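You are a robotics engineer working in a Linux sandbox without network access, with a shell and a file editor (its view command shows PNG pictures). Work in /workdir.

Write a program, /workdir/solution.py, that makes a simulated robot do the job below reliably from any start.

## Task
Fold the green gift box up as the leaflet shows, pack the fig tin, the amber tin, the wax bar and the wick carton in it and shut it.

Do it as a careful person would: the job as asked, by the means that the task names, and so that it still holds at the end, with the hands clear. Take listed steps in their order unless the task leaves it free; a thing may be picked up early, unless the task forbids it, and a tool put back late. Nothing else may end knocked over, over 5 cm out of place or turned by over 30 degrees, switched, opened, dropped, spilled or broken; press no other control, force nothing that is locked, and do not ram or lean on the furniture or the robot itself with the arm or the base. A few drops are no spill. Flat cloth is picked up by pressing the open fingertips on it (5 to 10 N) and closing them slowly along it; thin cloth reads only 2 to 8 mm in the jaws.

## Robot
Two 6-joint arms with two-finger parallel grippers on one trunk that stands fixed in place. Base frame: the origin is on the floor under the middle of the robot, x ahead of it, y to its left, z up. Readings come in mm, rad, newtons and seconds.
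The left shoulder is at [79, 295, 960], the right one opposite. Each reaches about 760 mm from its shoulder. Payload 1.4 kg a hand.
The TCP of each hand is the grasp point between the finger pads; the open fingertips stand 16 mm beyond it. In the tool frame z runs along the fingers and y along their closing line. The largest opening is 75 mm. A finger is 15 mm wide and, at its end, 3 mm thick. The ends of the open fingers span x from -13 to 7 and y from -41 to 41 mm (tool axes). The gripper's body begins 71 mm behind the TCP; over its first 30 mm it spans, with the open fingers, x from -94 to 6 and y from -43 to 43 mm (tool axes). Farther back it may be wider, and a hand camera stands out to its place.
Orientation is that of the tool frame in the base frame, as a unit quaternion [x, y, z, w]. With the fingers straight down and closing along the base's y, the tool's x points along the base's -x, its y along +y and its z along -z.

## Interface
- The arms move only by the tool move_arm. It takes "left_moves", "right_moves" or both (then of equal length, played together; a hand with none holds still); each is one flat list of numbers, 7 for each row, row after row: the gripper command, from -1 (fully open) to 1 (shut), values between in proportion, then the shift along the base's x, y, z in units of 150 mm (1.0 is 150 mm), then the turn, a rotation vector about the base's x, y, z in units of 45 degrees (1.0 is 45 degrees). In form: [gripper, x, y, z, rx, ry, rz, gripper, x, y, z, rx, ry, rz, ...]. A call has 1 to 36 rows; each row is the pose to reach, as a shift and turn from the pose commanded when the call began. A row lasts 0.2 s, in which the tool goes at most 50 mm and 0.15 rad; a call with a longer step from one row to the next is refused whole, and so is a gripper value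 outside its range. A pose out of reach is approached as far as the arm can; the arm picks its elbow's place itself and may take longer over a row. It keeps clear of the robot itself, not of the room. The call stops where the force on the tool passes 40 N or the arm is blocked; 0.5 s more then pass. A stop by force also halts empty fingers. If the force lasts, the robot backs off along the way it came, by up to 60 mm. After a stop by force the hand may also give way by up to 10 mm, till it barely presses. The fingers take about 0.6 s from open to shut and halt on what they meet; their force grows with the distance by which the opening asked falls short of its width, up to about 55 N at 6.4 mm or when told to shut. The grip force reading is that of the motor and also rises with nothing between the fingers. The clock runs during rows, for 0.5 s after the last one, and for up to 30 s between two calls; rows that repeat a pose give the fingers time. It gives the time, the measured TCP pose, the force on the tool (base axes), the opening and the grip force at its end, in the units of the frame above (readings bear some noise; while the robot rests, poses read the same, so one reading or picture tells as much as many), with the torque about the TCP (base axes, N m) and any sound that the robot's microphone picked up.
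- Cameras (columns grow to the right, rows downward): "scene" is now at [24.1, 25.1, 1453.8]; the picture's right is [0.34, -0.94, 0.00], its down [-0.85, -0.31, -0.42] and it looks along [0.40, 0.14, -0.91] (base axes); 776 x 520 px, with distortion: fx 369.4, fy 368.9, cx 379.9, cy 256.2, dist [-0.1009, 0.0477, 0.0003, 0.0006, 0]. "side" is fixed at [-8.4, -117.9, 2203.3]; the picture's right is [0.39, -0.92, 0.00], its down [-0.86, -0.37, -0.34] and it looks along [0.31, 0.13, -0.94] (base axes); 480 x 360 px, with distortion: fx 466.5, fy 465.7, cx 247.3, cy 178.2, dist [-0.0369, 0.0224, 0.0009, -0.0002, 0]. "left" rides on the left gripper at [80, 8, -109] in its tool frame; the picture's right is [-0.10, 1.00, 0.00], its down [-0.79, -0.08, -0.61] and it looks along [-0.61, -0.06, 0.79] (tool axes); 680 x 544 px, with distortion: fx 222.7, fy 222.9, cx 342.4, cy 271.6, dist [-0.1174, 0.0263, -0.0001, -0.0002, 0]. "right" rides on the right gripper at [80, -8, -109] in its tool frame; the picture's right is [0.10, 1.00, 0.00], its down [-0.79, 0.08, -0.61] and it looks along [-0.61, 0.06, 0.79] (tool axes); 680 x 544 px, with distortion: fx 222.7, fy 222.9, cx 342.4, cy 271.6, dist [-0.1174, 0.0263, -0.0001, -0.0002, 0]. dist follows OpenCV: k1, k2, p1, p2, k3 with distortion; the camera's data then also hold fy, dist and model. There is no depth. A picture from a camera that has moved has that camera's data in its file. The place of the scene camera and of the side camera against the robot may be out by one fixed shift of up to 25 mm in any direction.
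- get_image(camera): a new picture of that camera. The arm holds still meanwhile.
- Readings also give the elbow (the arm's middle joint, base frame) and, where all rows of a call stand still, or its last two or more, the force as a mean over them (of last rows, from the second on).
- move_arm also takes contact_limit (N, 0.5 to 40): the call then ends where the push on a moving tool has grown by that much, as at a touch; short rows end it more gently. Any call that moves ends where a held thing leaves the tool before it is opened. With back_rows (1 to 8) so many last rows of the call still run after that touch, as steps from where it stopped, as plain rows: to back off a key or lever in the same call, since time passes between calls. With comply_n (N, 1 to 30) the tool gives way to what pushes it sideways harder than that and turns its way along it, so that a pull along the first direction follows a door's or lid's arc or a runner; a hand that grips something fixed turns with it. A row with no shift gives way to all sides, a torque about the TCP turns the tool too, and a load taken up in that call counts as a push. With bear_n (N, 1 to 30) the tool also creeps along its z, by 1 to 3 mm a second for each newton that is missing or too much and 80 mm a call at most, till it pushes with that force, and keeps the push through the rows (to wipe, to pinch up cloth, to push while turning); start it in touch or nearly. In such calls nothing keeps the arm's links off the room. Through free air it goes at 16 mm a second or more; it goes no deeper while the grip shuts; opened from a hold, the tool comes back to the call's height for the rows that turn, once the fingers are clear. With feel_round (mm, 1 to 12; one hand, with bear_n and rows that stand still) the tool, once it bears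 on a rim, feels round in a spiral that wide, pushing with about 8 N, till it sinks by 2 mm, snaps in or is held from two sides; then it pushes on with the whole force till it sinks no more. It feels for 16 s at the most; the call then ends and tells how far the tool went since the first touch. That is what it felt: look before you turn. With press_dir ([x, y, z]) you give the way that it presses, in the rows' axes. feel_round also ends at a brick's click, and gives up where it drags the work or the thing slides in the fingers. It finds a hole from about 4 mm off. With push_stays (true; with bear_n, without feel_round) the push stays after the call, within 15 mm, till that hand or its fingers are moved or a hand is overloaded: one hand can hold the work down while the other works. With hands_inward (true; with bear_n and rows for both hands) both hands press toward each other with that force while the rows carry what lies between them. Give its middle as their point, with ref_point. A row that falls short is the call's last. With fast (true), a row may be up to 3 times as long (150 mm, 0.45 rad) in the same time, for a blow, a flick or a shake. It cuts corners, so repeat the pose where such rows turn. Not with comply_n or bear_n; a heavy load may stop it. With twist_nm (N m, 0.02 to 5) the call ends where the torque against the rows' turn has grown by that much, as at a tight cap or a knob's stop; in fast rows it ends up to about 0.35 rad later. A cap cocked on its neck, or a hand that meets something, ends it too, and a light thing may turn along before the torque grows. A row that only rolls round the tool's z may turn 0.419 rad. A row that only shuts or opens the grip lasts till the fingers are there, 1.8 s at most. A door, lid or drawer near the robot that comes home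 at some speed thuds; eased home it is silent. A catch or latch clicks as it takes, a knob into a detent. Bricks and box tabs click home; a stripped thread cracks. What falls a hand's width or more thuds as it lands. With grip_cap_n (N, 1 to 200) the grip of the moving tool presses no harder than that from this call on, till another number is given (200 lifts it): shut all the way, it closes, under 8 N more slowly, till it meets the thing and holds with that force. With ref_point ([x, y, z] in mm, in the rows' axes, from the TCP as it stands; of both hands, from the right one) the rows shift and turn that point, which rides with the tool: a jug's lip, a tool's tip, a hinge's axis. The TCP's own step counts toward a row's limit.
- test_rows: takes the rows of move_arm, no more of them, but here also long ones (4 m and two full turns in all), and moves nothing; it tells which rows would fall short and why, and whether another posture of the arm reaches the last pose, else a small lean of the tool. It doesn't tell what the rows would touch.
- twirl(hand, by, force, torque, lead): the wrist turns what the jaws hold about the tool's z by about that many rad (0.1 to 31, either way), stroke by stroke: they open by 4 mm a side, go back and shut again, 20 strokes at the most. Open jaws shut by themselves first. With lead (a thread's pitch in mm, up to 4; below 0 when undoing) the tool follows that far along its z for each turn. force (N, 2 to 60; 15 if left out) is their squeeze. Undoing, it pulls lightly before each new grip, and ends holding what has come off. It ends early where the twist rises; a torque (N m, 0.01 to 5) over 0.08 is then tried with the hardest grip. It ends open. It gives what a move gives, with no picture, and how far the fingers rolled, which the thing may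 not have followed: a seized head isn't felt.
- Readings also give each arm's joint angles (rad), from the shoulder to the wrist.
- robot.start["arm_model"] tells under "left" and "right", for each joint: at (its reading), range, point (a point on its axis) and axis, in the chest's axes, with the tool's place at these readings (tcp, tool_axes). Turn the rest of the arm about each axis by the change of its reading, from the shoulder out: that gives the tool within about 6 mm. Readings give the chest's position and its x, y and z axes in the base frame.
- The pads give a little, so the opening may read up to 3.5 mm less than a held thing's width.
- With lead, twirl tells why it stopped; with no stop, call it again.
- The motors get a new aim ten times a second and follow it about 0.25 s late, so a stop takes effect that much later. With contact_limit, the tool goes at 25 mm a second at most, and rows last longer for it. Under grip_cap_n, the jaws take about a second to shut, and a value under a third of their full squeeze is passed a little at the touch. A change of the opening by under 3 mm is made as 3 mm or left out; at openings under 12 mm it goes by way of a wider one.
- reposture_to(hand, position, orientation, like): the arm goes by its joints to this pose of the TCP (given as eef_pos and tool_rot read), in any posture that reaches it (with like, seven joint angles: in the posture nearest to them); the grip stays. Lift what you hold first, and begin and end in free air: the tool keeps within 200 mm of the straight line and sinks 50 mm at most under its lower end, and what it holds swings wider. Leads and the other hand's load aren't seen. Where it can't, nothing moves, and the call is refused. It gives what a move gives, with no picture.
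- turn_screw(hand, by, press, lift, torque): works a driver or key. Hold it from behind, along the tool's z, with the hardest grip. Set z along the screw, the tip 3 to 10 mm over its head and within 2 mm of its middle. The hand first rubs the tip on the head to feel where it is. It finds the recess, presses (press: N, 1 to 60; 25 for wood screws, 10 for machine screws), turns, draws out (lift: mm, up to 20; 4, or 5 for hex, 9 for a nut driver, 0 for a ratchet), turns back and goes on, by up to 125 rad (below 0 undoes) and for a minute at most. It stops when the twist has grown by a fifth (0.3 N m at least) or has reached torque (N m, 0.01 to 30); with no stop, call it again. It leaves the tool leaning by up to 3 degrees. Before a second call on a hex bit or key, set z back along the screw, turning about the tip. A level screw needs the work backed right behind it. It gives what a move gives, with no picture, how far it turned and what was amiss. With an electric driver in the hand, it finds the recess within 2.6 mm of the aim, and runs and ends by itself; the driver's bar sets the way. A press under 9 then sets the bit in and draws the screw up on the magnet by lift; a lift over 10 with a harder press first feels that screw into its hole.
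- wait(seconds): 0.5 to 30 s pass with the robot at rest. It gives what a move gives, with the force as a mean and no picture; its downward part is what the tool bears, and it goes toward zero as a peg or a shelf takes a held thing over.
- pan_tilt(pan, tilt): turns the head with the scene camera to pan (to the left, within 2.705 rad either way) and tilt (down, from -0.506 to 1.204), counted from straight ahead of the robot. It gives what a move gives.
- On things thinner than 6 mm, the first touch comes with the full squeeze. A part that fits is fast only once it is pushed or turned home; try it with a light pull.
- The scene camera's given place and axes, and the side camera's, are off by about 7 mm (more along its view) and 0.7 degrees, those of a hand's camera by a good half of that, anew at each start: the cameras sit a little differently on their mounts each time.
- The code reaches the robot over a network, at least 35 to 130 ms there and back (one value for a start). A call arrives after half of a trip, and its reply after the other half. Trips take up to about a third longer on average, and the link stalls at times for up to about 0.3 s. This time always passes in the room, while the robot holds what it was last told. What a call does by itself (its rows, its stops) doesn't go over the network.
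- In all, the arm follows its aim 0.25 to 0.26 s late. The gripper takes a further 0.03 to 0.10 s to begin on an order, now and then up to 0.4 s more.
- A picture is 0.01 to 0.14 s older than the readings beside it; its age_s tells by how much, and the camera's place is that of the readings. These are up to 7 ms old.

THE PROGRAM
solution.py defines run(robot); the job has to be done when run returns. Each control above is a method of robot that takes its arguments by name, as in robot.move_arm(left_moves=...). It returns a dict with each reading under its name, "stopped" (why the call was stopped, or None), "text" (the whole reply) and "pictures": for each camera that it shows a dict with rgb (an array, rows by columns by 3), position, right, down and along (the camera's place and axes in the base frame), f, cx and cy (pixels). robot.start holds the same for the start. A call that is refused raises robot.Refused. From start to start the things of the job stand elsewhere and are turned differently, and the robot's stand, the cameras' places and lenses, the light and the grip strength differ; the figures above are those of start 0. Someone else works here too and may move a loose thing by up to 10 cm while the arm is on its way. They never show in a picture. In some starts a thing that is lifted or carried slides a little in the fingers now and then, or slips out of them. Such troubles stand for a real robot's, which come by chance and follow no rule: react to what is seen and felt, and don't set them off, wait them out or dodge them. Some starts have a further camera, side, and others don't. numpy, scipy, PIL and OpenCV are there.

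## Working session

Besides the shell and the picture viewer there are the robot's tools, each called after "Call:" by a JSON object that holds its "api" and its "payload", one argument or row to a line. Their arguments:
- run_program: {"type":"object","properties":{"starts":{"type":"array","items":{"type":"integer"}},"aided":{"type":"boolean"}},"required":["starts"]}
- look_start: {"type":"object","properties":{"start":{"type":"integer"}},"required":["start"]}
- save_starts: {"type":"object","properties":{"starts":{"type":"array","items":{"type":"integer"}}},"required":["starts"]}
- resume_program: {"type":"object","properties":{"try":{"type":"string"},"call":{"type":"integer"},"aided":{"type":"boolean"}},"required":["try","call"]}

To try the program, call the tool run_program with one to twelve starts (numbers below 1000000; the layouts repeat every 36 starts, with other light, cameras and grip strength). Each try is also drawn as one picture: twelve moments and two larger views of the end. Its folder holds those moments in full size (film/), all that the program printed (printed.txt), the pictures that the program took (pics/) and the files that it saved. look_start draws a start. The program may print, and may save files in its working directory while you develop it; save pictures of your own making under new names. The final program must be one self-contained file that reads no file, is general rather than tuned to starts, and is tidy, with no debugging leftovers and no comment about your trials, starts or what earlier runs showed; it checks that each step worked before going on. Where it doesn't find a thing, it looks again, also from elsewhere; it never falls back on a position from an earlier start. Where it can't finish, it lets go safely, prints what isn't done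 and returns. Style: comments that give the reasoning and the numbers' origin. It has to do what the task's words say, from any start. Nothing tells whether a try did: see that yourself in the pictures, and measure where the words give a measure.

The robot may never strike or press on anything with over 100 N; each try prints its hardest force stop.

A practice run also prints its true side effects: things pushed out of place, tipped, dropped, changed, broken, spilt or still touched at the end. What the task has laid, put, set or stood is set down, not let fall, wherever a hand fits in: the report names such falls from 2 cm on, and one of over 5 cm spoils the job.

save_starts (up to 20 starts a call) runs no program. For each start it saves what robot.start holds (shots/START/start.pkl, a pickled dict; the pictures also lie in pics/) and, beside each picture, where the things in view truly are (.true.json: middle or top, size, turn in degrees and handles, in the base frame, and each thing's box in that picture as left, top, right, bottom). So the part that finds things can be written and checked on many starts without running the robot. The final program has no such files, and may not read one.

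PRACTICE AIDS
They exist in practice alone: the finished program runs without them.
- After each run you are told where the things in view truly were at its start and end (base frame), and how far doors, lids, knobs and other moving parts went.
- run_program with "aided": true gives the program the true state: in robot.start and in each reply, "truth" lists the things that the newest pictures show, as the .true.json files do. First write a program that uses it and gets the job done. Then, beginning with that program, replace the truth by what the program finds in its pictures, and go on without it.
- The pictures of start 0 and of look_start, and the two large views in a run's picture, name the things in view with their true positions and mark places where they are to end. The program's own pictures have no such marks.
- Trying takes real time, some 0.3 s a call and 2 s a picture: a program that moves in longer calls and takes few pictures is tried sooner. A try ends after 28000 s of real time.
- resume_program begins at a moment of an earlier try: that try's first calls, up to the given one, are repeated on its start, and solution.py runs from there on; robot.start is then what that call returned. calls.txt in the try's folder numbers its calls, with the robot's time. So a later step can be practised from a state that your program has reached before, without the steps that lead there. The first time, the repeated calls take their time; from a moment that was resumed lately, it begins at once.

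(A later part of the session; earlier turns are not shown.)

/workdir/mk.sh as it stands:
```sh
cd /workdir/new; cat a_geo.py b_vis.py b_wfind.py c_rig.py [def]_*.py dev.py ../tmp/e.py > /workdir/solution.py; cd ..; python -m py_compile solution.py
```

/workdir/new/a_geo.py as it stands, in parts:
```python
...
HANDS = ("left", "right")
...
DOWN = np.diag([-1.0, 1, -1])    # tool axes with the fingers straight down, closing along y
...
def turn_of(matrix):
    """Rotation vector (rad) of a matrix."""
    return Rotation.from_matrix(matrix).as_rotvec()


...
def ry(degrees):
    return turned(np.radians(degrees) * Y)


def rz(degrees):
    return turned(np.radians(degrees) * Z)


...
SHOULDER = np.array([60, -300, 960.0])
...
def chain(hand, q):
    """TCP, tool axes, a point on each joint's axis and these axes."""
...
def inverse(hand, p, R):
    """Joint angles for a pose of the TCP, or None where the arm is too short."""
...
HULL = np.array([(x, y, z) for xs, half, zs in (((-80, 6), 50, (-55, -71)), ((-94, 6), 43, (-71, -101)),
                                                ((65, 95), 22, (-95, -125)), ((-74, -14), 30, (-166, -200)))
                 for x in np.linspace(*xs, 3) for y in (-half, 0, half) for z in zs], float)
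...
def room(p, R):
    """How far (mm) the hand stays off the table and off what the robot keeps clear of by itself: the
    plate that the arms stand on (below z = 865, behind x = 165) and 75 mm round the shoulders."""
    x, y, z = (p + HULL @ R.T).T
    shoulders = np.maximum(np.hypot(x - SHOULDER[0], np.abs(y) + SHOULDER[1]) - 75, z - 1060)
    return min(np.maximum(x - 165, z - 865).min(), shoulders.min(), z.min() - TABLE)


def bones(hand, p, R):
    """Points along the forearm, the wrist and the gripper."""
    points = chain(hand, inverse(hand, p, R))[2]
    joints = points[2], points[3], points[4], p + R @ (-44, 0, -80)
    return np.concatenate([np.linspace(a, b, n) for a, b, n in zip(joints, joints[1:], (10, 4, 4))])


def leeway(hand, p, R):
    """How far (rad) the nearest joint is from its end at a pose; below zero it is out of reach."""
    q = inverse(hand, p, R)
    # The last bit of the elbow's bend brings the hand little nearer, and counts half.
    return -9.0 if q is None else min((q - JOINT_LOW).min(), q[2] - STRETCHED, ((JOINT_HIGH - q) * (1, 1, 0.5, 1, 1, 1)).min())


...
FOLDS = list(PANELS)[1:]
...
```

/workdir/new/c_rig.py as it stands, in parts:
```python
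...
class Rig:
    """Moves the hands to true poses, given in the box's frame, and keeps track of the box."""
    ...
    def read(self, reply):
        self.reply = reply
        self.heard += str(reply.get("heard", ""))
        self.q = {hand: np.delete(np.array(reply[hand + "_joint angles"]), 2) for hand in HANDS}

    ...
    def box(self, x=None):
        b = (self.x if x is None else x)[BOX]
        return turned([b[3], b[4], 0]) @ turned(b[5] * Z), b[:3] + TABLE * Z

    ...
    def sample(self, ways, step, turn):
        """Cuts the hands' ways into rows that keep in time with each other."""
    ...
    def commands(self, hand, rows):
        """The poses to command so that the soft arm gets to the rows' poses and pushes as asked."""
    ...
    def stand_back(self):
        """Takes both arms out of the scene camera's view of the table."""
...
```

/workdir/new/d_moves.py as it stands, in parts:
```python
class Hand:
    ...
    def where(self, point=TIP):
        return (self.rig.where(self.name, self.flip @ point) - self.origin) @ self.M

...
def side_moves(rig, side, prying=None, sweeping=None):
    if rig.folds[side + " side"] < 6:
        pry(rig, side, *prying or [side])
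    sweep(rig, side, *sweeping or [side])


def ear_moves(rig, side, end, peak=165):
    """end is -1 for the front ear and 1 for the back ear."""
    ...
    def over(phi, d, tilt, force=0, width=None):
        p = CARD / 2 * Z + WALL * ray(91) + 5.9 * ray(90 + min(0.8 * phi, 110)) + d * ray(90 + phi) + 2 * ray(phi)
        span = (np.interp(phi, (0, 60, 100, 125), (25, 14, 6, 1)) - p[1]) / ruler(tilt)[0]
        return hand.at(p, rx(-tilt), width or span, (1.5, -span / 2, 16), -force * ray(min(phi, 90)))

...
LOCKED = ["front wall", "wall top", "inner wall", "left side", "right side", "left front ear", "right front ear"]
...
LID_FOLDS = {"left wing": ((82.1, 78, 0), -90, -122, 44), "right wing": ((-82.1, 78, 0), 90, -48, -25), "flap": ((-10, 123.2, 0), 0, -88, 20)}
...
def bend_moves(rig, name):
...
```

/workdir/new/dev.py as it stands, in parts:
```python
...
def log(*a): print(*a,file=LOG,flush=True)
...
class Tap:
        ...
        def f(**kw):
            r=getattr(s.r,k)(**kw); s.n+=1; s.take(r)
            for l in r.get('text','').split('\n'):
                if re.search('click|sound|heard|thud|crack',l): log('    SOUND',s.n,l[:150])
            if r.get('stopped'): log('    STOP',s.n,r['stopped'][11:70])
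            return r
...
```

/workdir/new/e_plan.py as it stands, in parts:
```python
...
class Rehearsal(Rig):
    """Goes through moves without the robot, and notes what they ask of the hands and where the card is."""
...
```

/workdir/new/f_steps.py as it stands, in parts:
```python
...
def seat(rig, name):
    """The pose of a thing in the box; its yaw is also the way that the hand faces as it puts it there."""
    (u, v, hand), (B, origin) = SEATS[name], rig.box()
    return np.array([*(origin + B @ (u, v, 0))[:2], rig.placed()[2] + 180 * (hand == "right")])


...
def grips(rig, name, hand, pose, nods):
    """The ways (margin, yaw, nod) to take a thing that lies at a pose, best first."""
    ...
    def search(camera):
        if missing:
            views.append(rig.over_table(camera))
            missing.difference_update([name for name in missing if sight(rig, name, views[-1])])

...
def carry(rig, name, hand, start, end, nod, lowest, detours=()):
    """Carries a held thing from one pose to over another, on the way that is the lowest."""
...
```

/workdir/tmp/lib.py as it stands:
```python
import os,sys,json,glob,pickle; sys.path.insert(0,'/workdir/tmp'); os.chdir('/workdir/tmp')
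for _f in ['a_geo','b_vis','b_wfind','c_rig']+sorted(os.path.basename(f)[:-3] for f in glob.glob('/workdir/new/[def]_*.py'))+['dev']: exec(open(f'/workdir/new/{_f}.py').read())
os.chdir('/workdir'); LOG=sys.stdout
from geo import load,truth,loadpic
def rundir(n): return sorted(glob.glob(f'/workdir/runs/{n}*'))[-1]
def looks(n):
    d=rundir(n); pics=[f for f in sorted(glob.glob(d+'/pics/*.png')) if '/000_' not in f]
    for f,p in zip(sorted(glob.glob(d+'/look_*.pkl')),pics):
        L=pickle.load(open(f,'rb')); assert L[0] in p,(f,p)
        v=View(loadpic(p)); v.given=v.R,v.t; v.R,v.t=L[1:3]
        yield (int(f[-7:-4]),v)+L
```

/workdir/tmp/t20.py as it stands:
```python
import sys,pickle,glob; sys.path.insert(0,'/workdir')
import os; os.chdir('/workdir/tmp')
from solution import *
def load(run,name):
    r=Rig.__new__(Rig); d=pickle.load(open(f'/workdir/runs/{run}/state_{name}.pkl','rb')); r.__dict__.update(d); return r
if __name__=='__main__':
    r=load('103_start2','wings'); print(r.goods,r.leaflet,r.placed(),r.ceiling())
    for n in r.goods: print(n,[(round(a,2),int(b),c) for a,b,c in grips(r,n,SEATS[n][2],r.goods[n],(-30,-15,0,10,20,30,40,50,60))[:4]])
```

```bash
cd /workdir; grep "look" runs/112_start17/log.txt | cut -c1-120 | head -12; echo; grep -E "RAISED" runs/112_*/log.txt | cut -c10-150; cat tmp/v.py | head -20; awk '/TRY crease the right wing 0/,/TRY pack the fig tin 0/' runs/112_start10/log.txt | sed 's/^ \. //' | cut -c1-120 | head -34
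```

```text
   look 4 s  308/314  box [422 77] -22 off [7 21 -1] -0.3  
   look 6 l  247/315 [3 21 1] box [429 61] -23 off [14 5 -0] -0.7  
   look 8 l  288/322 [-5 5 0] box [428 54] -22 off [13 -2 -2] 0.1  
   look 10 l  202/260 [-0 -2 -3] box [429 54] -22 off [14 -2 -2] 0.2  
   look 12 l  199/260 [2 1 1] box [428 55] -22 off [13 -1 -3] 0.2  
   look 15 r  224/273 [17 1 -5] box [424 49] -23 off [9 -7 -3] -0.8  
   look 17 r  188/220 [-1 -4 -4] box [423 48] -23 off [8 -8 -2] -1.0  
   look 19 r  124/154 [-2 2 0] box [422 48] -23 off [7 -8 -2] -1.2  
   look 21 r RAISED 102/169 [0 0 0] box [422 48] -23 off [7 -8 -2] -1.2  
    hand.look()
  File "solution.py", line 989, in look
    return self.rig.look(self.name, *how)

start13/log.txt:   look 214 s RAISED 144/319  box [377 12] -89 off [25 43 -2] -18.3 fw=15(90) iw=7(97) rbe=93(73) wt=7(82) OFF
start13/log.txt:   look 227 r RAISED 128/205 [0 0 0] box [380 22] -88 off [-10 2 -2] 0.1 fw=83(90) iw=31(97) rbe=93(73) wt=23(82) OFF
start17/log.txt:   look 21 r RAISED 102/169 [0 0 0] box [422 48] -23 off [7 -8 -2] -1.2  
start6/log.txt:   look 246 r RAISED 150/240 [0 0 0] box [369 -0] -122 off [7 -8 -2] -1.8  
start6/log.txt:   look 257 r RAISED 150/240 [0 0 0] box [371 1] -122 off [9 -7 -2] -1.8  
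# v.py run n... : draws looks (prior=cyan not shown; fit=magenta)
exec(open('/workdir/tmp/lib.py').read())
ims=[]; d=rundir(sys.argv[1]); pics=[f for f in sorted(glob.glob(d+'/pics/*.png')) if '/000_' not in f]
def look(n):
    L=pickle.load(open(d+'/look_%03d.pkl'%n,'rb')); calls=[l for l in open(d+'/calls.txt') if 'get_image' in l]
    k=[int(l.split()[0].rstrip(':')) for l in calls]; k=k[len(k)-len(pics):]; v=View(loadpic(pics[k.index(L[1])])); v.given=v.R,v.t; v.R,v.t=L[2:4]; return v,L
if __name__=='__main__':
  for n in map(int,sys.argv[2:]):
    v,L=look(n)
    if L[7]: v.R,v.t=turned(L[7][0][3:])@v.R,v.t+L[7][0][:3]
    im=draw(v,L[7][1] if L[7] else L[5]); ims.append(cv2.resize(im[::-1,::-1] if L[0]!='scene' else im[:,48:728],(680,544)))
  cv2.imwrite('tmp/a.png',np.hstack(ims)[...,::-1])
TRY crease the right wing 0 call 279
280  r [168 -73 115] is [169 -73 113] F [-0 4 1] w75.0 g0  
   look 281 r  228/250 [1 0 1] box [333 78] -80 off [1 10 -1] 1.7 rw=56(58) 
282  r [188 -73 7] is [189 -74 4] F [-2 -1 2] w75.0 g0  BOX[332 63 765 -82 21]
283  r [188 -73 3] is [192 -77 1] F [1 -2 24] w74.7 g0  
284  r [188 -67 7] is [190 -69 8] F [-0 -2 21] w64.2 g0  rw=72
285  r [188 -62 13] is [190 -64 15] F [0 -2 19] w60.8 g0  rw=86
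286  r [188 -56 16] is [190 -58 17] F [-0 -2 15] w49.6 g0  rw=106
287  r [188 -49 13] is [189 -52 14] F [-0 -4 15] w36.3 g0  rw=124
288  r [188 -46 9] is [188 -53 10] F [1 2 13] w26.0 g0  rw=142
289  r [188 -47 4] is [188 -54 4] F [1 1 16] w23.2 g0  rw=168
290  r [188 -47 1] is [189 -55 4] F [2 -1 24] w23.2 g1  rw=172
291  r [172 -64 95] is [173 -67 95] F [2 -2 -2] w57.0 g0  rw=96 BOX[332 68 741 -82 0]
   look 292 r  135/165 [1 -2 0] box [334 81] -80 off [2 13 -1] 2.0 bw=24(22) rw=60(96) OFF
  => crease the right wing False | lfe=90 iw=91 wt=88 ls=89 fw=89 lbe=90 rfe=90 bw=22 rs=92 lw=96 f=55 rbe=92 rw=96
TRY crease the right wing 1 call 292
293  r [168 -73 115] is [169 -74 113] F [1 -1 1] w75.0 g0  
   look 294 r  202/214 [-1 0 0] box [334 80] -80 off [2 12 -1] 2.0 rw=60(96) OFF
295  r [188 -73 7] is [189 -74 6] F [-1 0 2] w75.0 g0  bw=22 BOX[332 63 764 -82 20]
296  r [188 -73 3] is [192 -77 2] F [-1 -3 26] w74.7 g0  BOX[332 63 766 -82 22]
297  r [188 -67 7] is [191 -70 8] F [-0 -2 22] w64.8 g0  
298  r [188 -62 13] is [190 -64 14] F [-0 -1 18] w57.4 g0  
299  r [188 -56 16] is [191 -57 17] F [1 -2 16] w49.0 g0  rw=108
300  r [188 -49 13] is [190 -53 15] F [0 -5 15] w36.6 g0  rw=125
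301  r [188 -46 9] is [189 -51 10] F [1 2 13] w26.0 g0  rw=146
302  r [188 -47 4] is [189 -52 5] F [2 1 17] w22.9 g0  rw=170
303  r [188 -47 1] is [190 -53 5] F [2 -1 24] w23.2 g0  rw=172
304  r [172 -64 94] is [172 -65 93] F [-0 0 -2] w57.0 g0  rw=100 BOX[332 68 741 -82 0]
   look 305 r  185/203 [2 -1 0] box [335 82] -80 off [3 14 -1] 2.0 bw=24(22) rbe=87(92) rw=69(100) f=48(55) OFF
  => crease the right wing False | lfe=90 iw=91 wt=88 ls=89 fw=89 lbe=90 rfe=90 bw=22 rs=92 lw=96 f=55 rbe=92 rw=100
TRY crease the right wing 2 call 305
306  r [167 -73 115] is [168 -74 113] F [1 1 2] w75.0 g0  
   look 307 r  161/186 [-1 0 -0] box [335 81] -80 off [3 13 -1] 2.1 rw=70(100) rbe=87(92) OFF
308  r [188 -73 7] is [188 -74 7] F [-1 0 1] w75.0 g0  BOX[332 64 764 -82 20]
```

```bash
cd /workdir; python tmp/w.py 112_start17 21 112_start6 246 2>&1 | tail -3; cat new/b_vis.py
```

```text
# ---------------------------------------------------------------- pictures

class View:
    """A picture with its lens and the camera's pose (axes R: right, down, along; place t)."""

    def __init__(self, picture):
        self.focal = np.array([picture["f"], picture["fy"]])
        self.centre = np.array([picture["cx"], picture["cy"]])
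        self.dist = np.array(picture["dist"], float)
        self.R = np.array([picture["right"], picture["down"], picture["along"]], float).T
        self.t = np.array(picture["position"], float)
        # The bright greys (table top, walls) give the colour cast, which is taken out.
        rgb = picture["rgb"].astype(np.float32)
        some = rgb[::4, ::4].reshape(-1, 3)
        level = some.mean(1) + 1
        grey = (level > np.percentile(level, 60)) & (some.max(1) < 245) & (np.ptp(some, axis=1) < 0.3 * level)
        cast = np.median(some[grey] / level[grey, None], axis=0) if grey.sum() > 50 else np.ones(3, np.float32)
        self.rgb = cv2.GaussianBlur(rgb / cast, (0, 0), 0.7)
        self.light = np.percentile(level, 80)
        self.covered = np.zeros(rgb.shape[:2], np.uint8)

    def cover(self, corners):
        """Notes the part of the picture that a solid in front of the camera takes up."""
        cv2.fillConvexPoly(self.covered, hull(self, corners).astype(np.int32), 1)

    def project(self, points):
        c = (points - self.t) @ self.R
        x, y = (c[..., i] / np.maximum(c[..., 2], 1e-3) for i in (0, 1))
        k1, k2, p1, p2, k3 = self.dist
        r2 = np.minimum(x * x + y * y, 9)
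        s = 1 + r2 * (k1 + r2 * (k2 + r2 * k3))
        return self.centre + self.focal * np.stack([x * s + 2 * p1 * x * y + p2 * (r2 + 2 * x * x),
                                                    y * s + 2 * p2 * x * y + p1 * (r2 + 2 * y * y)], -1)

    def rays(self, px):
        (fx, fy), (cx, cy) = self.focal, self.centre
        flat = cv2.undistortPoints(px[:, None], np.array([[fx, 0, cx], [0, fy, cy], [0, 0, 1]]), self.dist)[:, 0]
        rays = np.c_[flat, np.ones(len(flat))] @ self.R.T
        return rays / np.linalg.norm(rays, axis=1, keepdims=True)

    def shows(self, points, border=4):
        px, rays = self.project(points), points - self.t
        ahead = rays @ self.R[:, 2] > 0.4 * np.linalg.norm(rays, axis=-1)
        return ahead & (px > border).all(-1) & (px < np.array(self.rgb.shape[1::-1]) - 1 - border).all(-1)

    def colours(self, px):
        px = px.astype(np.float32)
        return cv2.remap(self.rgb, px[..., 0], px[..., 1], cv2.INTER_LINEAR, borderMode=cv2.BORDER_REPLICATE)

    def gradient(self, points):
        """Pixels of the points, and how these move with them (points x 2 x 3)."""
        px = self.project(points)
        return px, np.stack([(self.project(points + 0.1 * e) - px) / 0.1 for e in np.eye(3)], -1)


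def peak(score, strength, offsets, least):
    """Along each profile: whether there is a peak, and its place to a fraction of a pixel."""
    j = score.argmax(1)
    i = np.arange(len(j))
    found = (score[i, j] > least) & (j > 0) & (j < len(offsets) - 1)
    j = np.clip(j, 1, len(offsets) - 2)
    a, b, c = strength[i, j - 1], strength[i, j], strength[i, j + 1]
    return found, offsets[j] + 0.5 * np.clip(0.5 * (a - c) / np.minimum(a - 2 * b + c, -1e-6), -1, 1)


def rim_points(placed, flat, names):
    out = np.zeros_like(flat)
    for name in set(names):
        R, t = placed[name]
        out[names == name] = flat[names == name] @ R.T + t
    return out


def visible_rims(view, folds):
    """The rim points that the view should show, either as the end of the green against the table or
    as the thin brown line of the cut card: their numbers, flat places, normals in the picture, kinds."""
    placed = frames(folds)
    points = rim_points(placed, RIM_POINT, RIM_PANEL)
    along, outward, face = (rim_points(placed, RIM_POINT + d, RIM_PANEL) - points
                            for d in (RIM_ALONG, np.cross(RIM_ALONG, Z), Z))
    px, G = view.gradient(points)
    column, row = np.clip(px, 0, np.array(view.covered.shape[::-1]) - 1).astype(int).T
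    normal = np.einsum("nij,nj->ni", G, along)[:, ::-1] * [1, -1]
    normal /= np.linalg.norm(normal, axis=1, keepdims=True) + 1e-9
    g = np.einsum("ni,nij->nj", normal, G)
    scale = (g * outward).sum(1)
    normal *= np.sign(scale)[:, None]
    scale, to_eye = np.abs(scale), view.t - points
    clear = view.shows(points) & (view.covered[row, column] == 0) & ~sight_lines(placed, view.t, points, RIM_PANEL)[0]
    step = clear & (scale > 0.15 * np.linalg.norm(g, axis=1))
    for beyond in (1.5, 3.5):
        step &= ~sight_lines(placed, view.t, points + outward * (beyond / np.maximum(scale, 0.05))[:, None])[1]
    width = CARD * np.abs((g * face).sum(1)) * RIM_CUT * ((to_eye * outward).sum(1) > 0)
    line = clear & (width > 0.5) & (points[:, 2] > 12) & (~step | (width > 1.5))
    k = np.flatnonzero(step | line)
    flat = RIM_POINT + np.outer(np.sign((to_eye * face).sum(1)) * ~line * CARD / 2, Z)
    return k, flat[k], normal[k], line[k]


def find_rims(view, px, normal, line, reach):
    """Searches across each rim point, by its reach in pixels: whether the rim is there, and where."""
    s = np.arange(-np.ceil(reach.max()) - 4, np.ceil(reach.max()) + 4.1, 0.5)
    r, g, b = np.moveaxis(view.colours(px[:, None] + normal[:, None] * s[:, None]), -1, 0)
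    offsets = s[6:-6]
    near = np.exp(-0.5 * (offsets / reach[:, None]) ** 2) * (np.abs(offsets) <= reach[:, None] + 1)

    def at(a, *shifts):
        return sum(a[:, 6 + i:a.shape[1] - 6 + i] for i in shifts) / len(shifts)

    green, level = (g - r) / (g + r + 10), (r + g + b) / 3
    inner, outer = (-6, -5, -4), (4, 5, 6)
    fall = 2 * (at(g - r, -2, -1) - at(g - r, 1, 2)) / (at(level, *inner) + 10)
    # The card's green is about 0.3 on this scale, the grey table 0; the dark hands are no background.
    edge = (at(green, *inner) > 0.14) & (at(green, *outer) < 0.09) & (at(level, *outer) > 1.15 * at(level, *inner))
    brown = r - (g + b) / 2
    ridge = (at(brown, -1, 0, 1) - np.maximum(at(brown, -6, -5), at(brown, 5, 6))) / (at(level, 0) + 20)
    line = line[:, None]
    return peak(np.where(line, 0.7 * ridge, fall * edge) * near, np.where(line, at(brown, -1, 0, 1) / 50, fall), offsets, 0.05)


Fit = namedtuple("Fit", "correction doubt folds sd panels fits")


def fit_blank(view, doubt, folds, loose, seed=None):
    """Fits the blank's rims to a view whose pose is given in the box's frame.

    doubt is the covariance of that pose (mm, rad); loose tells the standard deviation of each fold
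    that is to be measured. Returns the pose's correction and new covariance, the folds with their
    standard deviations, and for each rim point in view its panel and whether it fits.
    """
    R0, t0, start, view = view.R, view.t, dict(folds), copy(view)
    prior = np.diag(np.r_[np.zeros(6), np.radians(list(loose.values())) ** 2])
    prior[:6, :6] = doubt
    x, weight = np.zeros(len(prior)), np.linalg.inv(prior)
    if seed:
        x[:6] = np.random.default_rng(seed).multivariate_normal(x[:6], doubt)

    def place():
        view.R, view.t = turned(x[3:6]) @ R0, t0 + x[:3]
        return {**start, **{name: start[name] + np.degrees(a) for name, a in zip(loose, x[6:])}}

    def linearise(k, flat, normal):
        placed = frames(place())
        points = rim_points(placed, flat, RIM_PANEL[k])
        px, G = view.gradient(points)
        g = np.einsum("ni,nij->nj", normal, G)
        columns = [-g, np.cross(g, points - view.t)]
        for name in loose:
            (R, t), (_, pivot, axis, _) = placed[name], PANELS[name]
            moved = np.isin(RIM_PANEL[k], [n for n in PANELS if hangs_on(n, name)])
            columns.append((np.cross(R @ axis, points - R @ pivot - t) * g).sum(1) * moved)
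        return px, np.column_stack(columns)

    for narrow in (0.5 if seed else 1, 0.5, 0.25, 0.1, 0.03):
        k, flat, normal, line = visible_rims(view, place())
        if len(k) < 10:
            return None
        px, J = linearise(k, flat, normal)
        spread = narrow * np.sqrt(np.einsum("ni,ij,nj->n", J, prior, J))
        found, offset = find_rims(view, px, normal, line, np.minimum(2.2 * spread + 2.5, 45))
        seen = px + normal * offset[:, None]
        for soft in (1, 0.6, 0.4, 0.3):
            px, J = linearise(k, flat, normal)
            miss = ((seen - px) * normal).sum(1)
            # Neighbouring points err alike, so each counts as a quarter; far misses count little.
            tolerance = np.maximum(0.7, 1.5 * soft * spread)
            w = found / (tolerance ** 2 + miss ** 2) / 4
            posterior = np.linalg.inv(weight + (J.T * w) @ J)
            x += posterior @ (J.T @ (w * miss) - weight @ x)
    sd = dict(zip(loose, np.degrees(np.sqrt(np.diag(posterior)[6:]))))
    fits = found & (np.abs(miss) < np.maximum(1.2, 1.3 * np.linalg.norm(J[:, :3], axis=1)))
    # A rim that has the dark grey of a hand on one side could not be found, and does not count.
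    r, g, _ = np.moveaxis(view.colours(px[:, None] + normal[:, None] * np.array([[-3], [3]])), -1, 0)
    counts = fits | ~(((g - r) / (g + r + 10) < 0.07) & (g < 0.62 * view.light)).any(1)
    return Fit(x[:6], posterior[:6, :6], place(), sd, RIM_PANEL[k][counts], fits[counts])


def best_fit(fits):
    return max(filter(None, fits), key=lambda fit: fit.fits.sum() - 0.7 * (~fit.fits).sum(), default=None)


def finger_rims():
    """Points on the outlines of the open fingers as a hand's camera sees them: place, direction, outside."""
    back = [(6, 41.4, 11.6), (6, 42.4, 6.6), (6, 43.2, 1.6), (6, 44.1, -3.4), (6, 44.9, -8.4), (6, 46.4, -13.4),
            (6, 50.6, -23.4), (6, 54.8, -33.4)]
    pad = [(-7.1, 37.5, 11.5), (-11.3, 37.5, 6.7), (-15.7, 37.5, 2.1), (-19.3, 37.5, -3.3), (-26, 37.5, -14.6),
           (-33.1, 37.5, -25.5)]
    end = [(6, 38.4, 15.9), (6, 39.6, 15.9)]
    rows = np.array([(a + s * (b - a), (b - a) / np.linalg.norm(b - a), outside)
                     for line, outside in ((back, Y), (pad, Z - X), (end, Z))
                     for a, b in zip(np.array(line), np.array(line[1:])) for s in (1 / 6, 1 / 2, 5 / 6)])
    return np.moveaxis(np.concatenate([rows, rows * [1, -1, 1]]), 1, 0)


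def fit_mount(view, R0, t0):
    """The pose of a hand's camera in the tool frame, from the open fingers in its picture."""
    points, along, outside = finger_rims()

    def project(x, p=points):
        view.R, view.t = turned(np.radians(x[3:])) @ R0, t0 + x[:3]
        return view.project(p)

    x = np.zeros(6)
    px = project(x)
    normal = (project(x, points + along) - px)[:, ::-1] * [1, -1]
    normal *= (np.sign((normal * (project(x, points + outside) - px)).sum(1)) / np.linalg.norm(normal, axis=1))[:, None]
    tries = np.array([(a, b, s) for a in np.arange(-18, 19, 1.5) for b in np.arange(-21, 22, 1.5)
                      for s in np.arange(0.92, 1.09, 0.02)])
    tries = px.mean(0) + (px - px.mean(0)) * tries[:, 2, None, None] + tries[:, None, :2]
    rise = np.log((view.colours(tries + 1.5 * normal)[..., 1] + 15) / (view.colours(tries - 1.5 * normal)[..., 1] + 15))
    px = tries[np.clip(rise, -0.1, 0.3).sum(1).argmax()]
    weight = np.diag(np.repeat([3, 0.3], 3) ** -2.0)
    for reach in (3, 2, 2):
        s = np.arange(-reach - 1, reach + 1.1, 0.5)
        level = view.colours(px[:, None] + normal[:, None] * s[:, None])[..., 1] + 15
        rise = (level[:, 4:] - level[:, :-4]) / level.mean(1, keepdims=True)
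        found, offset = peak(rise, rise, s[2:-2], 0.1)
        seen = px + normal * offset[:, None]
        for soft in (3, 1, 0.5, 0.5):
            miss = ((seen - project(x)) * normal).sum(1)
            J = np.stack([((project(x + 0.01 * e) - project(x)) * normal).sum(1) / 0.01 for e in np.eye(6)], 1)
            w = 2 * found / (1 + (miss / soft) ** 2)
            x += np.linalg.solve(weight + (J.T * w) @ J, J.T @ (w * miss) - weight @ x)
        px = project(x)
    return view.R, view.t, np.mean(found & (np.abs(miss) < 1))
```

View /workdir/tmp/a.png

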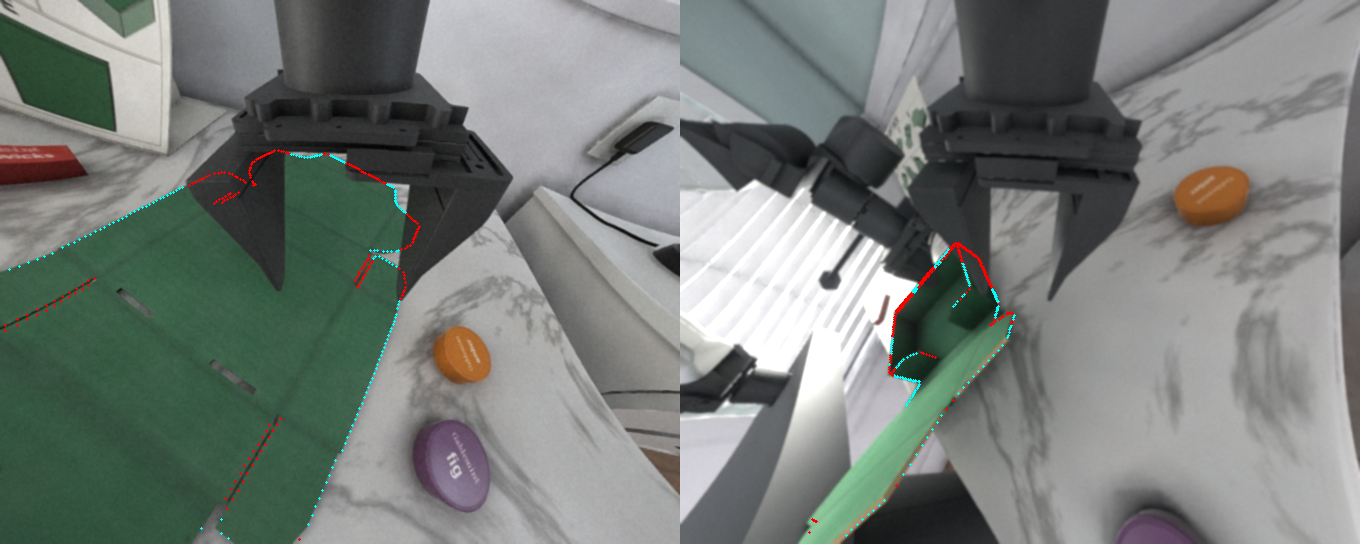

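```bash
cd /workdir; grep -E "TRY pack the fig tin 0|TRY crease the right wing 0" runs/112_start{11,16,6}/log.txt; cat > tmp/t31.py <<'EOF'
exec(open('/workdir/tmp/t20.py').read().split('if __name__')[0])
import re
for run,row in (('112_start11',25),('112_start16',15)):
    call=re.search(r'TRY pack the fig tin 0 call (\d+)',open(f'/workdir/runs/{run}/log.txt').read())[1]
    r=load(run,call); name,hand='fig tin','right'; B,origin=r.box()
    v,yaw,nod=grips(r,name,hand,r.goods[name],[20])[0]
    r.aim[hand]=over(r,r.goods[name],3,yaw,nod,0)
    def mv(ways,**kw):
        rows=r.sample(ways,25,.12)[hand]; c=r.commands(hand,rows)
        for k in range(max(0,row-4),min(len(c),row+3)):
            p,R=c[k][:2]; H=p+HULL@R.T; bn=bones(hand,p,R)
            print(k+1,p,'room %.0f true %.0f'%(room(p,R),room(*rows[k][:2])),'hull minx',H[H[:,0].argmin()],'bones minx',bn[bn[:,0].argmin()],'wrist',bn[10],bn[14])
    r.move=mv; print(run,v,yaw)
    carry(r,name,hand,[*r.goods[name][:2],yaw],seat(r,name),nod,70,[origin + B @ (u, v, 0) for u in (0, 60) for v in (-150, 150)])
EOF
python tmp/t31.py; grep -n "leeway\|room(\|margin(" new/[c-f]_*.py | cut -c1-170; grep -n "test_rows" -r tmp/*.py old1 src 2>/dev/null | head -3
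```

```text
runs/112_start11/log.txt:TRY crease the right wing 0 call 290
runs/112_start11/log.txt:TRY pack the fig tin 0 call 303
runs/112_start16/log.txt:TRY crease the right wing 0 call 277
runs/112_start16/log.txt:TRY pack the fig tin 0 call 290
runs/112_start6/log.txt:TRY crease the right wing 0 call 318
runs/112_start6/log.txt:TRY pack the fig tin 0 call 351
112_start11 -0.94 -180
22 [190 -7 828] room 11 true 9 hull minx [128 36 907] bones minx [93 -230 1218] wrist [181 -45 1070] [191 -25 999]
23 [186 4 828] room 12 true 10 hull minx [130 50 910] bones minx [95 -225 1217] wrist [181 -40 1069] [191 -18 999]
24 [205 16 827] room 12 true 10 hull minx [148 63 908] bones minx [106 -210 1211] wrist [199 -24 1069] [209 -4 998]
25 [221 33 827] room 11 true 10 hull minx [165 80 908] bones minx [116 -194 1205] wrist [215 -7 1068] [225 13 998]
26 [237 50 827] room 27 true 20 hull minx [181 96 908] bones minx [126 -180 1197] wrist [231 10 1068] [241 30 998]
27 [253 66 827] room 37 true 29 hull minx [197 113 908] bones minx [136 -166 1187] wrist [247 27 1068] [257 46 997]
28 [269 83 826] room 48 true 39 hull minx [213 129 907] bones minx [147 -152 1176] wrist [262 44 1068] [273 63 997]
112_start16 0.884658699597901 80
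12 [212 -118 870] room 53 true 48 hull minx [159 -146 933] bones minx [39 -323 1219] wrist [193 -154 1111] [208 -138 1041]
13 [206 -94 870] room 53 true 49 hull minx [153 -123 933] bones minx [50 -312 1222] wrist [188 -132 1111] [202 -114 1041]
14 [200 -70 870] room 53 true 49 hull minx [148 -100 933] bones minx [61 -299 1223] wrist [184 -110 1110] [197 -90 1040]
15 [194 -46 869] room 53 true 49 hull minx [143 -76 933] bones minx [69 -284 1224] wrist [180 -88 1110] [192 -66 1040]
16 [188 -22 869] room 53 true 49 hull minx [138 -53 932] bones minx [76 -267 1223] wrist [175 -65 1110] [187 -42 1040]
17 [182 1 869] room 52 true 49 hull minx [131 49 964] bones minx [82 -249 1222] wrist [171 -42 1109] [181 -19 1040]
18 [176 23 868] room 52 true 49 hull minx [124 77 948] bones minx [86 -231 1219] wrist [167 -19 1109] [176 4 1039]
new/c_rig.py:201:        return next((place for place in places if leeway(hand, place, R) > 0.03), p), R, *rest
new/e_plan.py:15:def margin(rig, hand, p, R):
new/e_plan.py:20:    return min(leeway(hand, p, R) / 0.15, room(p, R) / 10, off_leaflet(rig, points) / 25,
new/e_plan.py:71:    def margin(self, rig, pose, least=-np.inf):
new/e_plan.py:77:            worst = min(worst, margin(rig, *poses[0]))
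new/e_plan.py:78:            if len(poses) == 2 and min(leeway(*pose) for pose in poses) > -9:
new/e_plan.py:102:            best = max(best, (rehearsal.margin(rig, pose, best[0] + price) - price, pose), key=lambda option: option[0])
new/f_steps.py:17:                margins = np.minimum.accumulate([min(margin(rig, name, *grasp(side, roll, nod, f, depth, a)[:2])
new/f_steps.py:97:def grip_margin(rig, name, hand, place, yaw, nod, others):
new/f_steps.py:103:    return min(1.5, margin(rig, hand, p, R), margin(rig, hand, p + 60 * Z, R))
new/f_steps.py:116:        value = grip_margin(rig, name, hand, pose, yaw, nod, others)
new/f_steps.py:148:        if missing and margin(rig, hand, *waypoint[:2]) > 0.5:
new/f_steps.py:195:        options.append((z + 5 * len(detour) + 200 * (min(margin(rig, hand, p + z * Z, R) for p, R, *_ in way[1:]) < 0.2), z, corners))
new/f_steps.py:231:                if grip_margin(rig, name, hand, pose, yaw, PACK_NOD, others) > 0.3:
new/f_steps.py:235:                        value = spare + 1.5 * min(1, value, *(grip_margin(rig, name, hand, pose, yaw, nod, others) for nod in {grip[1], PACK_NOD}))
new/f_steps.py:352:def make_room(rig, now, later):
new/f_steps.py:394:            waypoint = next((option for option in options if margin(rig, name, *option[:2]) > 1), None)
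new/f_steps.py:414:                value = Rehearsal(pose, folds, lambda r: move(r, side, *how)).margin(rig, pose, found[0] + price) - price
new/f_steps.py:423:    rig.margins["first side"] = rehearsal.margin(rig, pose)
new/f_steps.py:448:        rig.margins[name] = rehearsal.margin(rig, pose)
new/f_steps.py:455:    make_room(rig, zones[0], np.vstack(zones))
```

```bash
cd /workdir; cat > tmp/e.py <<'EOF'
def run(robot):
    r=Rig(robot); r.stand_back(); rng=np.random.default_rng(1); out=[]
    def rows(h,poses):
        return [float(v) for p,R in poses for v in (1,*(p-r.sent[h][0])/150,*turn_of(R@r.sent[h][1].T)/(np.pi/4))]
    def ask(**ways):
        try: t=robot.test_rows(**{h+'_moves':rows(h,w) for h,w in ways.items()})
        except robot.Refused as e: return 'REFUSED '+str(e)
        return t['text']
    # body
    for k in range(260):
        y=rng.uniform(-380,140); z=rng.uniform(750,930); R=rz(rng.uniform(-180,180))@ry(-rng.choice([0,20,20,35,45]))@DOWN
        poses=[(np.array([x,y,z]),R) for x in np.arange(340,90,-8.)]
        if leeway('right',*poses[0])<0.1: continue
        t=ask(right=poses); out.append(('body',poses,t))
        if len(out)<4: log(t[-700:])
    pickle.dump(out,open('body.pkl','wb')); out=[]
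    # arms
    moments=[]
    sides={s+' side':90 for s in HANDS}; ears={f:90 for f in FOLDS if 'side' in f or 'ear' in f}; tray={**ears,**dict.fromkeys(LOCKED,90),'back wall':32}
    for nm,st,folds,mv in (('sweepL',(385,0,0),{},lambda q:side_moves(q,'left')),('sweepR',(385,0,0),{},lambda q:side_moves(q,'right')),
        *(('ear%s%d'%(s,e),(385,0,0),sides,lambda q,s=s,e=e:ear_moves(q,s,e)) for s in HANDS for e in (-1,1)),
        ('front',(380,20,-88),ears,front_moves),('back',(380,20,-88),ears,back_moves),
        *((n,(370,0,LID_FOLDS[n][2]),tray,lambda q,n=n:bend_moves(q,n)) for n in LID_FOLDS),
        ('shut',(360,20,-88),{**tray,**dict.fromkeys(LID_FOLDS,60)},shut_moves)):
        two=[dict((h,(p,R)) for h,p,R in m) for m in Rehearsal(st,folds,mv).moments if len(m)==2]
        two=[m for m in two if min(leeway(h,*m[h]) for h in m)>0]
        d=[cdist(bones('left',*m['left']),bones('right',*m['right'])).min() for m in two]
        for i in np.argsort(d)[[0,2,5,9]] if len(d)>9 else np.argsort(d)[:2]: moments.append((nm,int(i),d[i],two[i]))
    for nm,i,d,m in moments:
        A,B=bones('left',*m['left']),bones('right',*m['right']); D=cdist(A,B); a,b=np.unravel_index(D.argmin(),D.shape); u=(A[a]-B[b])/D.min()
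        s=np.arange(60,-80,-4.)/2
        w={'left':[(m['left'][0]+x*u,m['left'][1]) for x in s],'right':[(m['right'][0]-x*u,m['right'][1]) for x in s]}
        out.append((nm,i,d,int(a),int(b),w,ask(**w)))
    log(out[0][-1][-900:])
    pickle.dump(out,open('arms.pkl','wb'))
EOF
sh mk.sh
```

```text
(no output)
```

Call:
{"api": "run_program", "payload": {
  "starts": [13],
  "aided": true
}}

```text
start 13: the program ran to its end; ended at 11 s after 183 calls; force stops 0; side effects: none; picture: runs/113_start13/film.png
truly, at the start (base frame, mm): green gift box middle [398.0, -27.0, 741.0], turned -88.0 degrees; fig tin middle [269.0, -210.0, 749.0], turned -6.0 degrees; green gift box inside top [400.0, -27.0, 742.0], turned -88.0 degrees; amber tin middle [400.0, -235.0, 749.0], turned 120.0 degrees; wax bar middle [327.0, 194.0, 749.0], turned -88.0 degrees; wick carton middle [246.0, 240.0, 749.0], turned -96.0 degrees; green gift box right side middle [403.0, -138.0, 741.0], turned to -0.0 degrees (shut 90.0, open 0.0); green gift box right front ear middle [311.0, -141.0, 741.0], turned to -0.0 degrees (shut 90.0, open 0.0); green gift box left side middle [394.0, 83.0, 741.0], turned to -0.0 degrees (shut 90.0, open 0.0); green gift box left front ear middle [302.0, 80.0, 741.0], turned to -0.0 degrees (shut 90.0, open 0.0); green gift box right back ear middle [492.0, -134.0, 741.0], turned to 0.0 degrees (shut 90.0, open 0.0); green gift box front wall middle [308.0, -31.0, 741.0], turned to -0.0 degrees (shut 90.0, open 0.0); green gift box left back ear middle [483.0, 87.0, 741.0], turned to 0.0 degrees (shut 90.0, open 0.0); green gift box wall top middle [281.0, -32.0, 741.0], turned to -0.0 degrees (shut 90.0, open 0.0); green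 gift box inner wall middle [254.0, -33.0, 741.0], turned to -0.0 degrees (shut 90.0, open 0.0); green gift box back wall middle [488.0, -24.0, 741.0], turned to -0.0 degrees (shut 90.0, open 0.0)
truly, at the end (base frame, mm): green gift box middle [398.0, -27.0, 741.0], turned -88.0 degrees; fig tin middle [269.0, -210.0, 749.0], turned -6.0 degrees; green gift box inside top [400.0, -27.0, 742.0], turned -88.0 degrees; amber tin middle [400.0, -235.0, 749.0], turned 120.0 degrees; wax bar middle [327.0, 194.0, 749.0], turned -88.0 degrees; wick carton middle [246.0, 240.0, 749.0], turned -96.0 degrees; slat twenty-nine of the second blind middle [112.0, 655.0, 989.0], turned to 0.0 degrees (shut -45.0, open 35.0); slat twenty-eight of the second blind middle [112.0, 655.0, 1035.0], turned to 0.0 degrees (shut -45.0, open 35.0); slat thirty of the second blind middle [112.0, 655.0, 944.0], turned to 0.0 degrees (shut -45.0, open 35.0); slat twenty-seven of the second blind middle [112.0, 655.0, 1080.0], turned to 0.0 degrees (shut -45.0, open 35.0); slat thirty-one of the second blind middle [112.0, 655.0, 899.0], turned to 0.0 degrees (shut -45.0, open 35.0); green gift box right front ear middle [311.0, -141.0, 741.0], turned to -0.0 degrees (shut 90.0, open 0.0); slat twenty-six of the second blind middle [112.0, 655.0, 1125.0], turned to 0.0 degrees (shut -45.0, open 35.0); slat thirty-two of the second blind middle [112.0, 655.0, 854.0], turned to 0.0 degrees (shut -45.0, open 35.0); slat twenty-five of the second blind middle [112.0, 655.0, 1170.0], turned to 0.0 degrees (shut -45.0, open 35.0); green gift box right side middle [403.0, -138.0, 741.0], turned to -0.0 degrees (shut 90.0, open 0.0)
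truly, parts that move: green gift box right side turns from 90 (shut) to 0 (open) degrees: -0 at the start, -0 to -0 on the way, -0 at the end; green gift box right front ear turns from 90 (shut) to 0 (open) degrees: -0 at the start, -0 to -0 on the way, -0 at the end; green gift box left side turns from 90 (shut) to 0 (open) degrees: -0 at the start, -0 to -0 on the way, -0 at the end; green gift box left front ear turns from 90 (shut) to 0 (open) degrees: -0 at the start, -0 to -0 on the way, -0 at the end; green gift box right back ear turns from 90 (shut) to 0 (open) degrees: 0 at the start, 0 to 0 on the way, 0 at the end; green gift box front wall turns from 90 (shut) to 0 (open) degrees: -0 at the start, -0 to -0 on the way, -0 at the end; green gift box left back ear turns from 90 (shut) to 0 (open) degrees: 0 at the start, 0 to 0 on the way, 0 at the end; green gift box wall top turns from 90 (shut) to 0 (open) degrees: -0 at the start, -0 to -0 on the way, -0 at the end
```

```bash
cd /workdir; cut -c1-600 runs/113*/log.txt | head -30
```

```text
right hand would fall short: row 17, 18, 19, 20, 21, 22, 23, 24, 25, 26, 27, 28, 29, 30, 31, 32 (row 17: the arm would meet the robot's body; short by 8.0 mm and 0.0 rad; no clear posture reaches the last pose from here)
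right hand would fall short: row 16, 17, 18, 19, 20, 21, 22, 23, 24, 25, 26, 27, 28, 29, 30, 31, 32 (row 16: the arm would meet the robot's body; short by 7.0 mm and 0.0 rad; no clear posture reaches the last pose from here)
right hand would fall short: row 14, 15, 16, 17, 18, 19, 20, 21, 22, 23, 24, 25, 26, 27, 28, 29, 30, 31, 32 (row 14: the arm would meet the robot's body; short by 10.0 mm and 0.0 rad; no clear posture reaches the last pose from here)
every row is in reach
```

```bash
cd /workdir; cat > tmp/t32.py <<'EOF'
exec(open('/workdir/tmp/t20.py').read().split('if __name__')[0])
import re
out=pickle.load(open('/workdir/runs/113_start13/body.pkl','rb')); L=[]
for _,poses,t in out:
    m=re.search(r"\(row (\d+): ([^;]*); short by ([\d.]+)",t)
    if not m or 'body' not in m[2]: continue
    k=int(m[1])-1; p,R=poses[k]; p=p+(min(float(m[3]),8),0,0); H=p+HULL@R.T; pts=chain('right',inverse('right',p,R))[2]
    L.append((room(p,R),p,H[H[:,0].argmin()],pts[3],pts[4],k))
print(len(out),len(L),np.percentile([l[0] for l in L],[0,10,25,50,75,90]))
for l in sorted(L,key=lambda l:l[1][1]):
    if l[0]>6: print('%.0f'%l[0],'tcp',l[1],'hull',l[2],'wr',l[3],'kn',l[4],'row1' if l[5]==0 else '')
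out=pickle.load(open('/workdir/runs/113_start13/arms.pkl','rb')); s=''
for nm,i,d,a,b,w,t in out:
    m=re.search(r"\(row (\d+): ([^;]*); short by ([\d.]+)",t)
    if m:
        k=int(m[1])-1; D=cdist(bones('left',*w['left'][k]),bones('right',*w['right'][k]))
        s+='%s/%d d=%.0f(%d,%d) trip %.0f spare %d%s | '%(nm,i,d,a,b,D.min(),4*k-60,'' if 'other' in m[2] else ' '+m[2][-12:])
print(s)
EOF
python tmp/t32.py | cut -c1-2600 | awk 'NR==1 || NR%2==0 || /spare/'
```

```text
133 110 [-32 -14 -6 6 14 38]
41 tcp [207 -374 865] hull [148 -448 920] wr [202 -418 1105] kn [202 -418 1031] 
12 tcp [227 -367 780] hull [177 -396 845] wr [237 -387 1025] kn [227 -382 952] 
13 tcp [235 -360 767] hull [178 -380 857] wr [262 -303 1001] kn [250 -302 928] 
9 tcp [268 -353 788] hull [174 -397 859] wr [239 -386 1028] kn [239 -386 954] 
23 tcp [212 -340 838] hull [150 -383 917] wr [218 -325 1083] kn [216 -325 1009] 
21 tcp [208 -331 858] hull [156 -305 923] wr [202 -315 1103] kn [207 -316 1029] 
12 tcp [227 -323 787] hull [177 -328 842] wr [236 -366 1027] kn [236 -366 953] 
7 tcp [195 -305 879] hull [141 -284 944] wr [190 -290 1124] kn [192 -290 1050] 
12 tcp [227 -274 797] hull [177 -218 876] wr [225 -290 1043] kn [227 -290 969] 
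7 tcp [169 -214 905] hull [32 -150 953] wr [122 -176 1140] kn [119 -181 1067] 
11 tcp [235 -192 802] hull [176 -236 848] wr [196 -280 1021] kn [219 -277 951] 
16 tcp [212 -184 826] hull [145 -255 921] wr [234 -146 1066] kn [234 -146 992] 
23 tcp [228 -164 833] hull [129 -134 904] wr [195 -135 1074] kn [195 -135 1000] 
42 tcp [172 -153 858] hull [40 -174 943] wr [149 -165 1102] kn [156 -153 1029] 
32 tcp [208 -143 856] hull [148 -141 947] wr [241 -192 1091] kn [240 -193 1017] 
11 tcp [220 -100 809] hull [163 -79 900] wr [218 -171 1042] kn [234 -158 971] 
35 tcp [172 -94 850] hull [40 -115 935] wr [152 -104 1095] kn [156 -94 1022] 
11 tcp [236 -72 797] hull [164 -51 876] wr [239 -91 1042] kn [244 -85 968] 
9 tcp [209 -46 851] hull [125 -172 899] wr [161 -136 1073] kn [184 -100 1012] 
11 tcp [228 -29 761] hull [176 -40 857] wr [263 -113 983] kn [273 -103 910] 
13 tcp [244 8 773] hull [178 43 852] wr [241 -20 1016] kn [249 -7 944] 
41 tcp [203 34 871] hull [152 21 966] wr [238 -56 1090] kn [252 -37 1020] 
43 tcp [204 46 873] hull [151 52 968] wr [201 -74 1082] kn [224 -38 1022] 
15 tcp [250 52 761] hull [180 80 840] wr [250 26 1005] kn [257 38 933] 
15 tcp [255 69 776] hull [180 80 855] wr [260 49 1021] kn [265 57 948] 
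59 tcp [164 97 874] hull [32 119 959] wr [147 91 1119] kn [148 97 1045] 
10 tcp [224 105 779] hull [171 99 875] wr [243 -2 993] kn [262 27 928] 
11 tcp [236 139 797] hull [163 156 876] wr [240 114 1041] kn [245 127 969] 
```

```bash
cd /workdir; cat > tmp/t33.py <<'EOF'
exec(open('/workdir/tmp/t20.py').read().split('if __name__')[0])
import re
out=pickle.load(open('/workdir/runs/113_start13/body.pkl','rb')); L=[]
for _,poses,t in out:
    m=re.search(r"\(row (\d+): ([^;]*); short by ([\d.]+)",t)
    if not m or 'body' not in m[2]: continue
    k=int(m[1])-1; p,R=poses[k]; L.append((p+(min(float(m[3]),8),0,0),R))
cam=HULL[:,0]>50
from scipy.optimize import differential_evolution as de
H=np.array([p+np.vstack([HULL,[(0,s*41,16) for s in (-1,1)],[(0,s*65,-55) for s in (-1,1)]])@R.T for p,R in L]); cam=np.r_[cam,[False]*4]
def rm(a,usecam,fing):
    n=len(HULL)+4*fing; x,y,z=np.moveaxis(H[:,:n],-1,0); c=cam[:n]
    plate=np.maximum(x-a[0],z-a[1]); sh=np.maximum(np.hypot(x-SHOULDER[0],np.abs(y)+SHOULDER[1])-a[2],z-a[3]); tr=np.maximum(x-a[4],np.abs(y)-a[5])
    return np.min([(q+1000*c*(1-u)).min(1) for q,u in zip((plate,sh,tr),usecam)],0)
for uc,fing in (((1,1,0),0),((0,0,0),0),((1,0,0),0),((0,0,0),1),((1,0,0),1)):
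    s=de(lambda a:(lambda r:np.mean(np.where(r>0,3*r,-r)))(rm(a,uc,fing)),[(150,200),(850,930),(50,130),(900,1100),(100,190),(80,250)],seed=0,tol=1e-3,maxiter=120)
    print(uc,fing,s.x,'%.1f'%s.fun,np.percentile(rm(s.x,uc,fing),[0,5,25,50,75,90,97,100]))
EOF
python tmp/t33.py
```

```text
(1, 1, 0) 0 [176 886 76 978 144 136] 15.2 [-123 -30 -18 -7 -0 4 14 34]
(0, 0, 0) 0 [183 929 76 978 103 80] 25.9 [-76 -29 -18 -8 -0 18 43 60]
(1, 0, 0) 0 [177 876 116 951 151 135] 17.6 [-130 -31 -20 -10 -0 2 20 43]
(0, 0, 0) 1 [200 860 72 1095 103 80] 27.3 [-76 -29 -18 -10 0 27 45 55]
(1, 0, 0) 1 [174 875 91 1092 117 80] 15.2 [-76 -28 -16 -9 -0 3 20 39]
```

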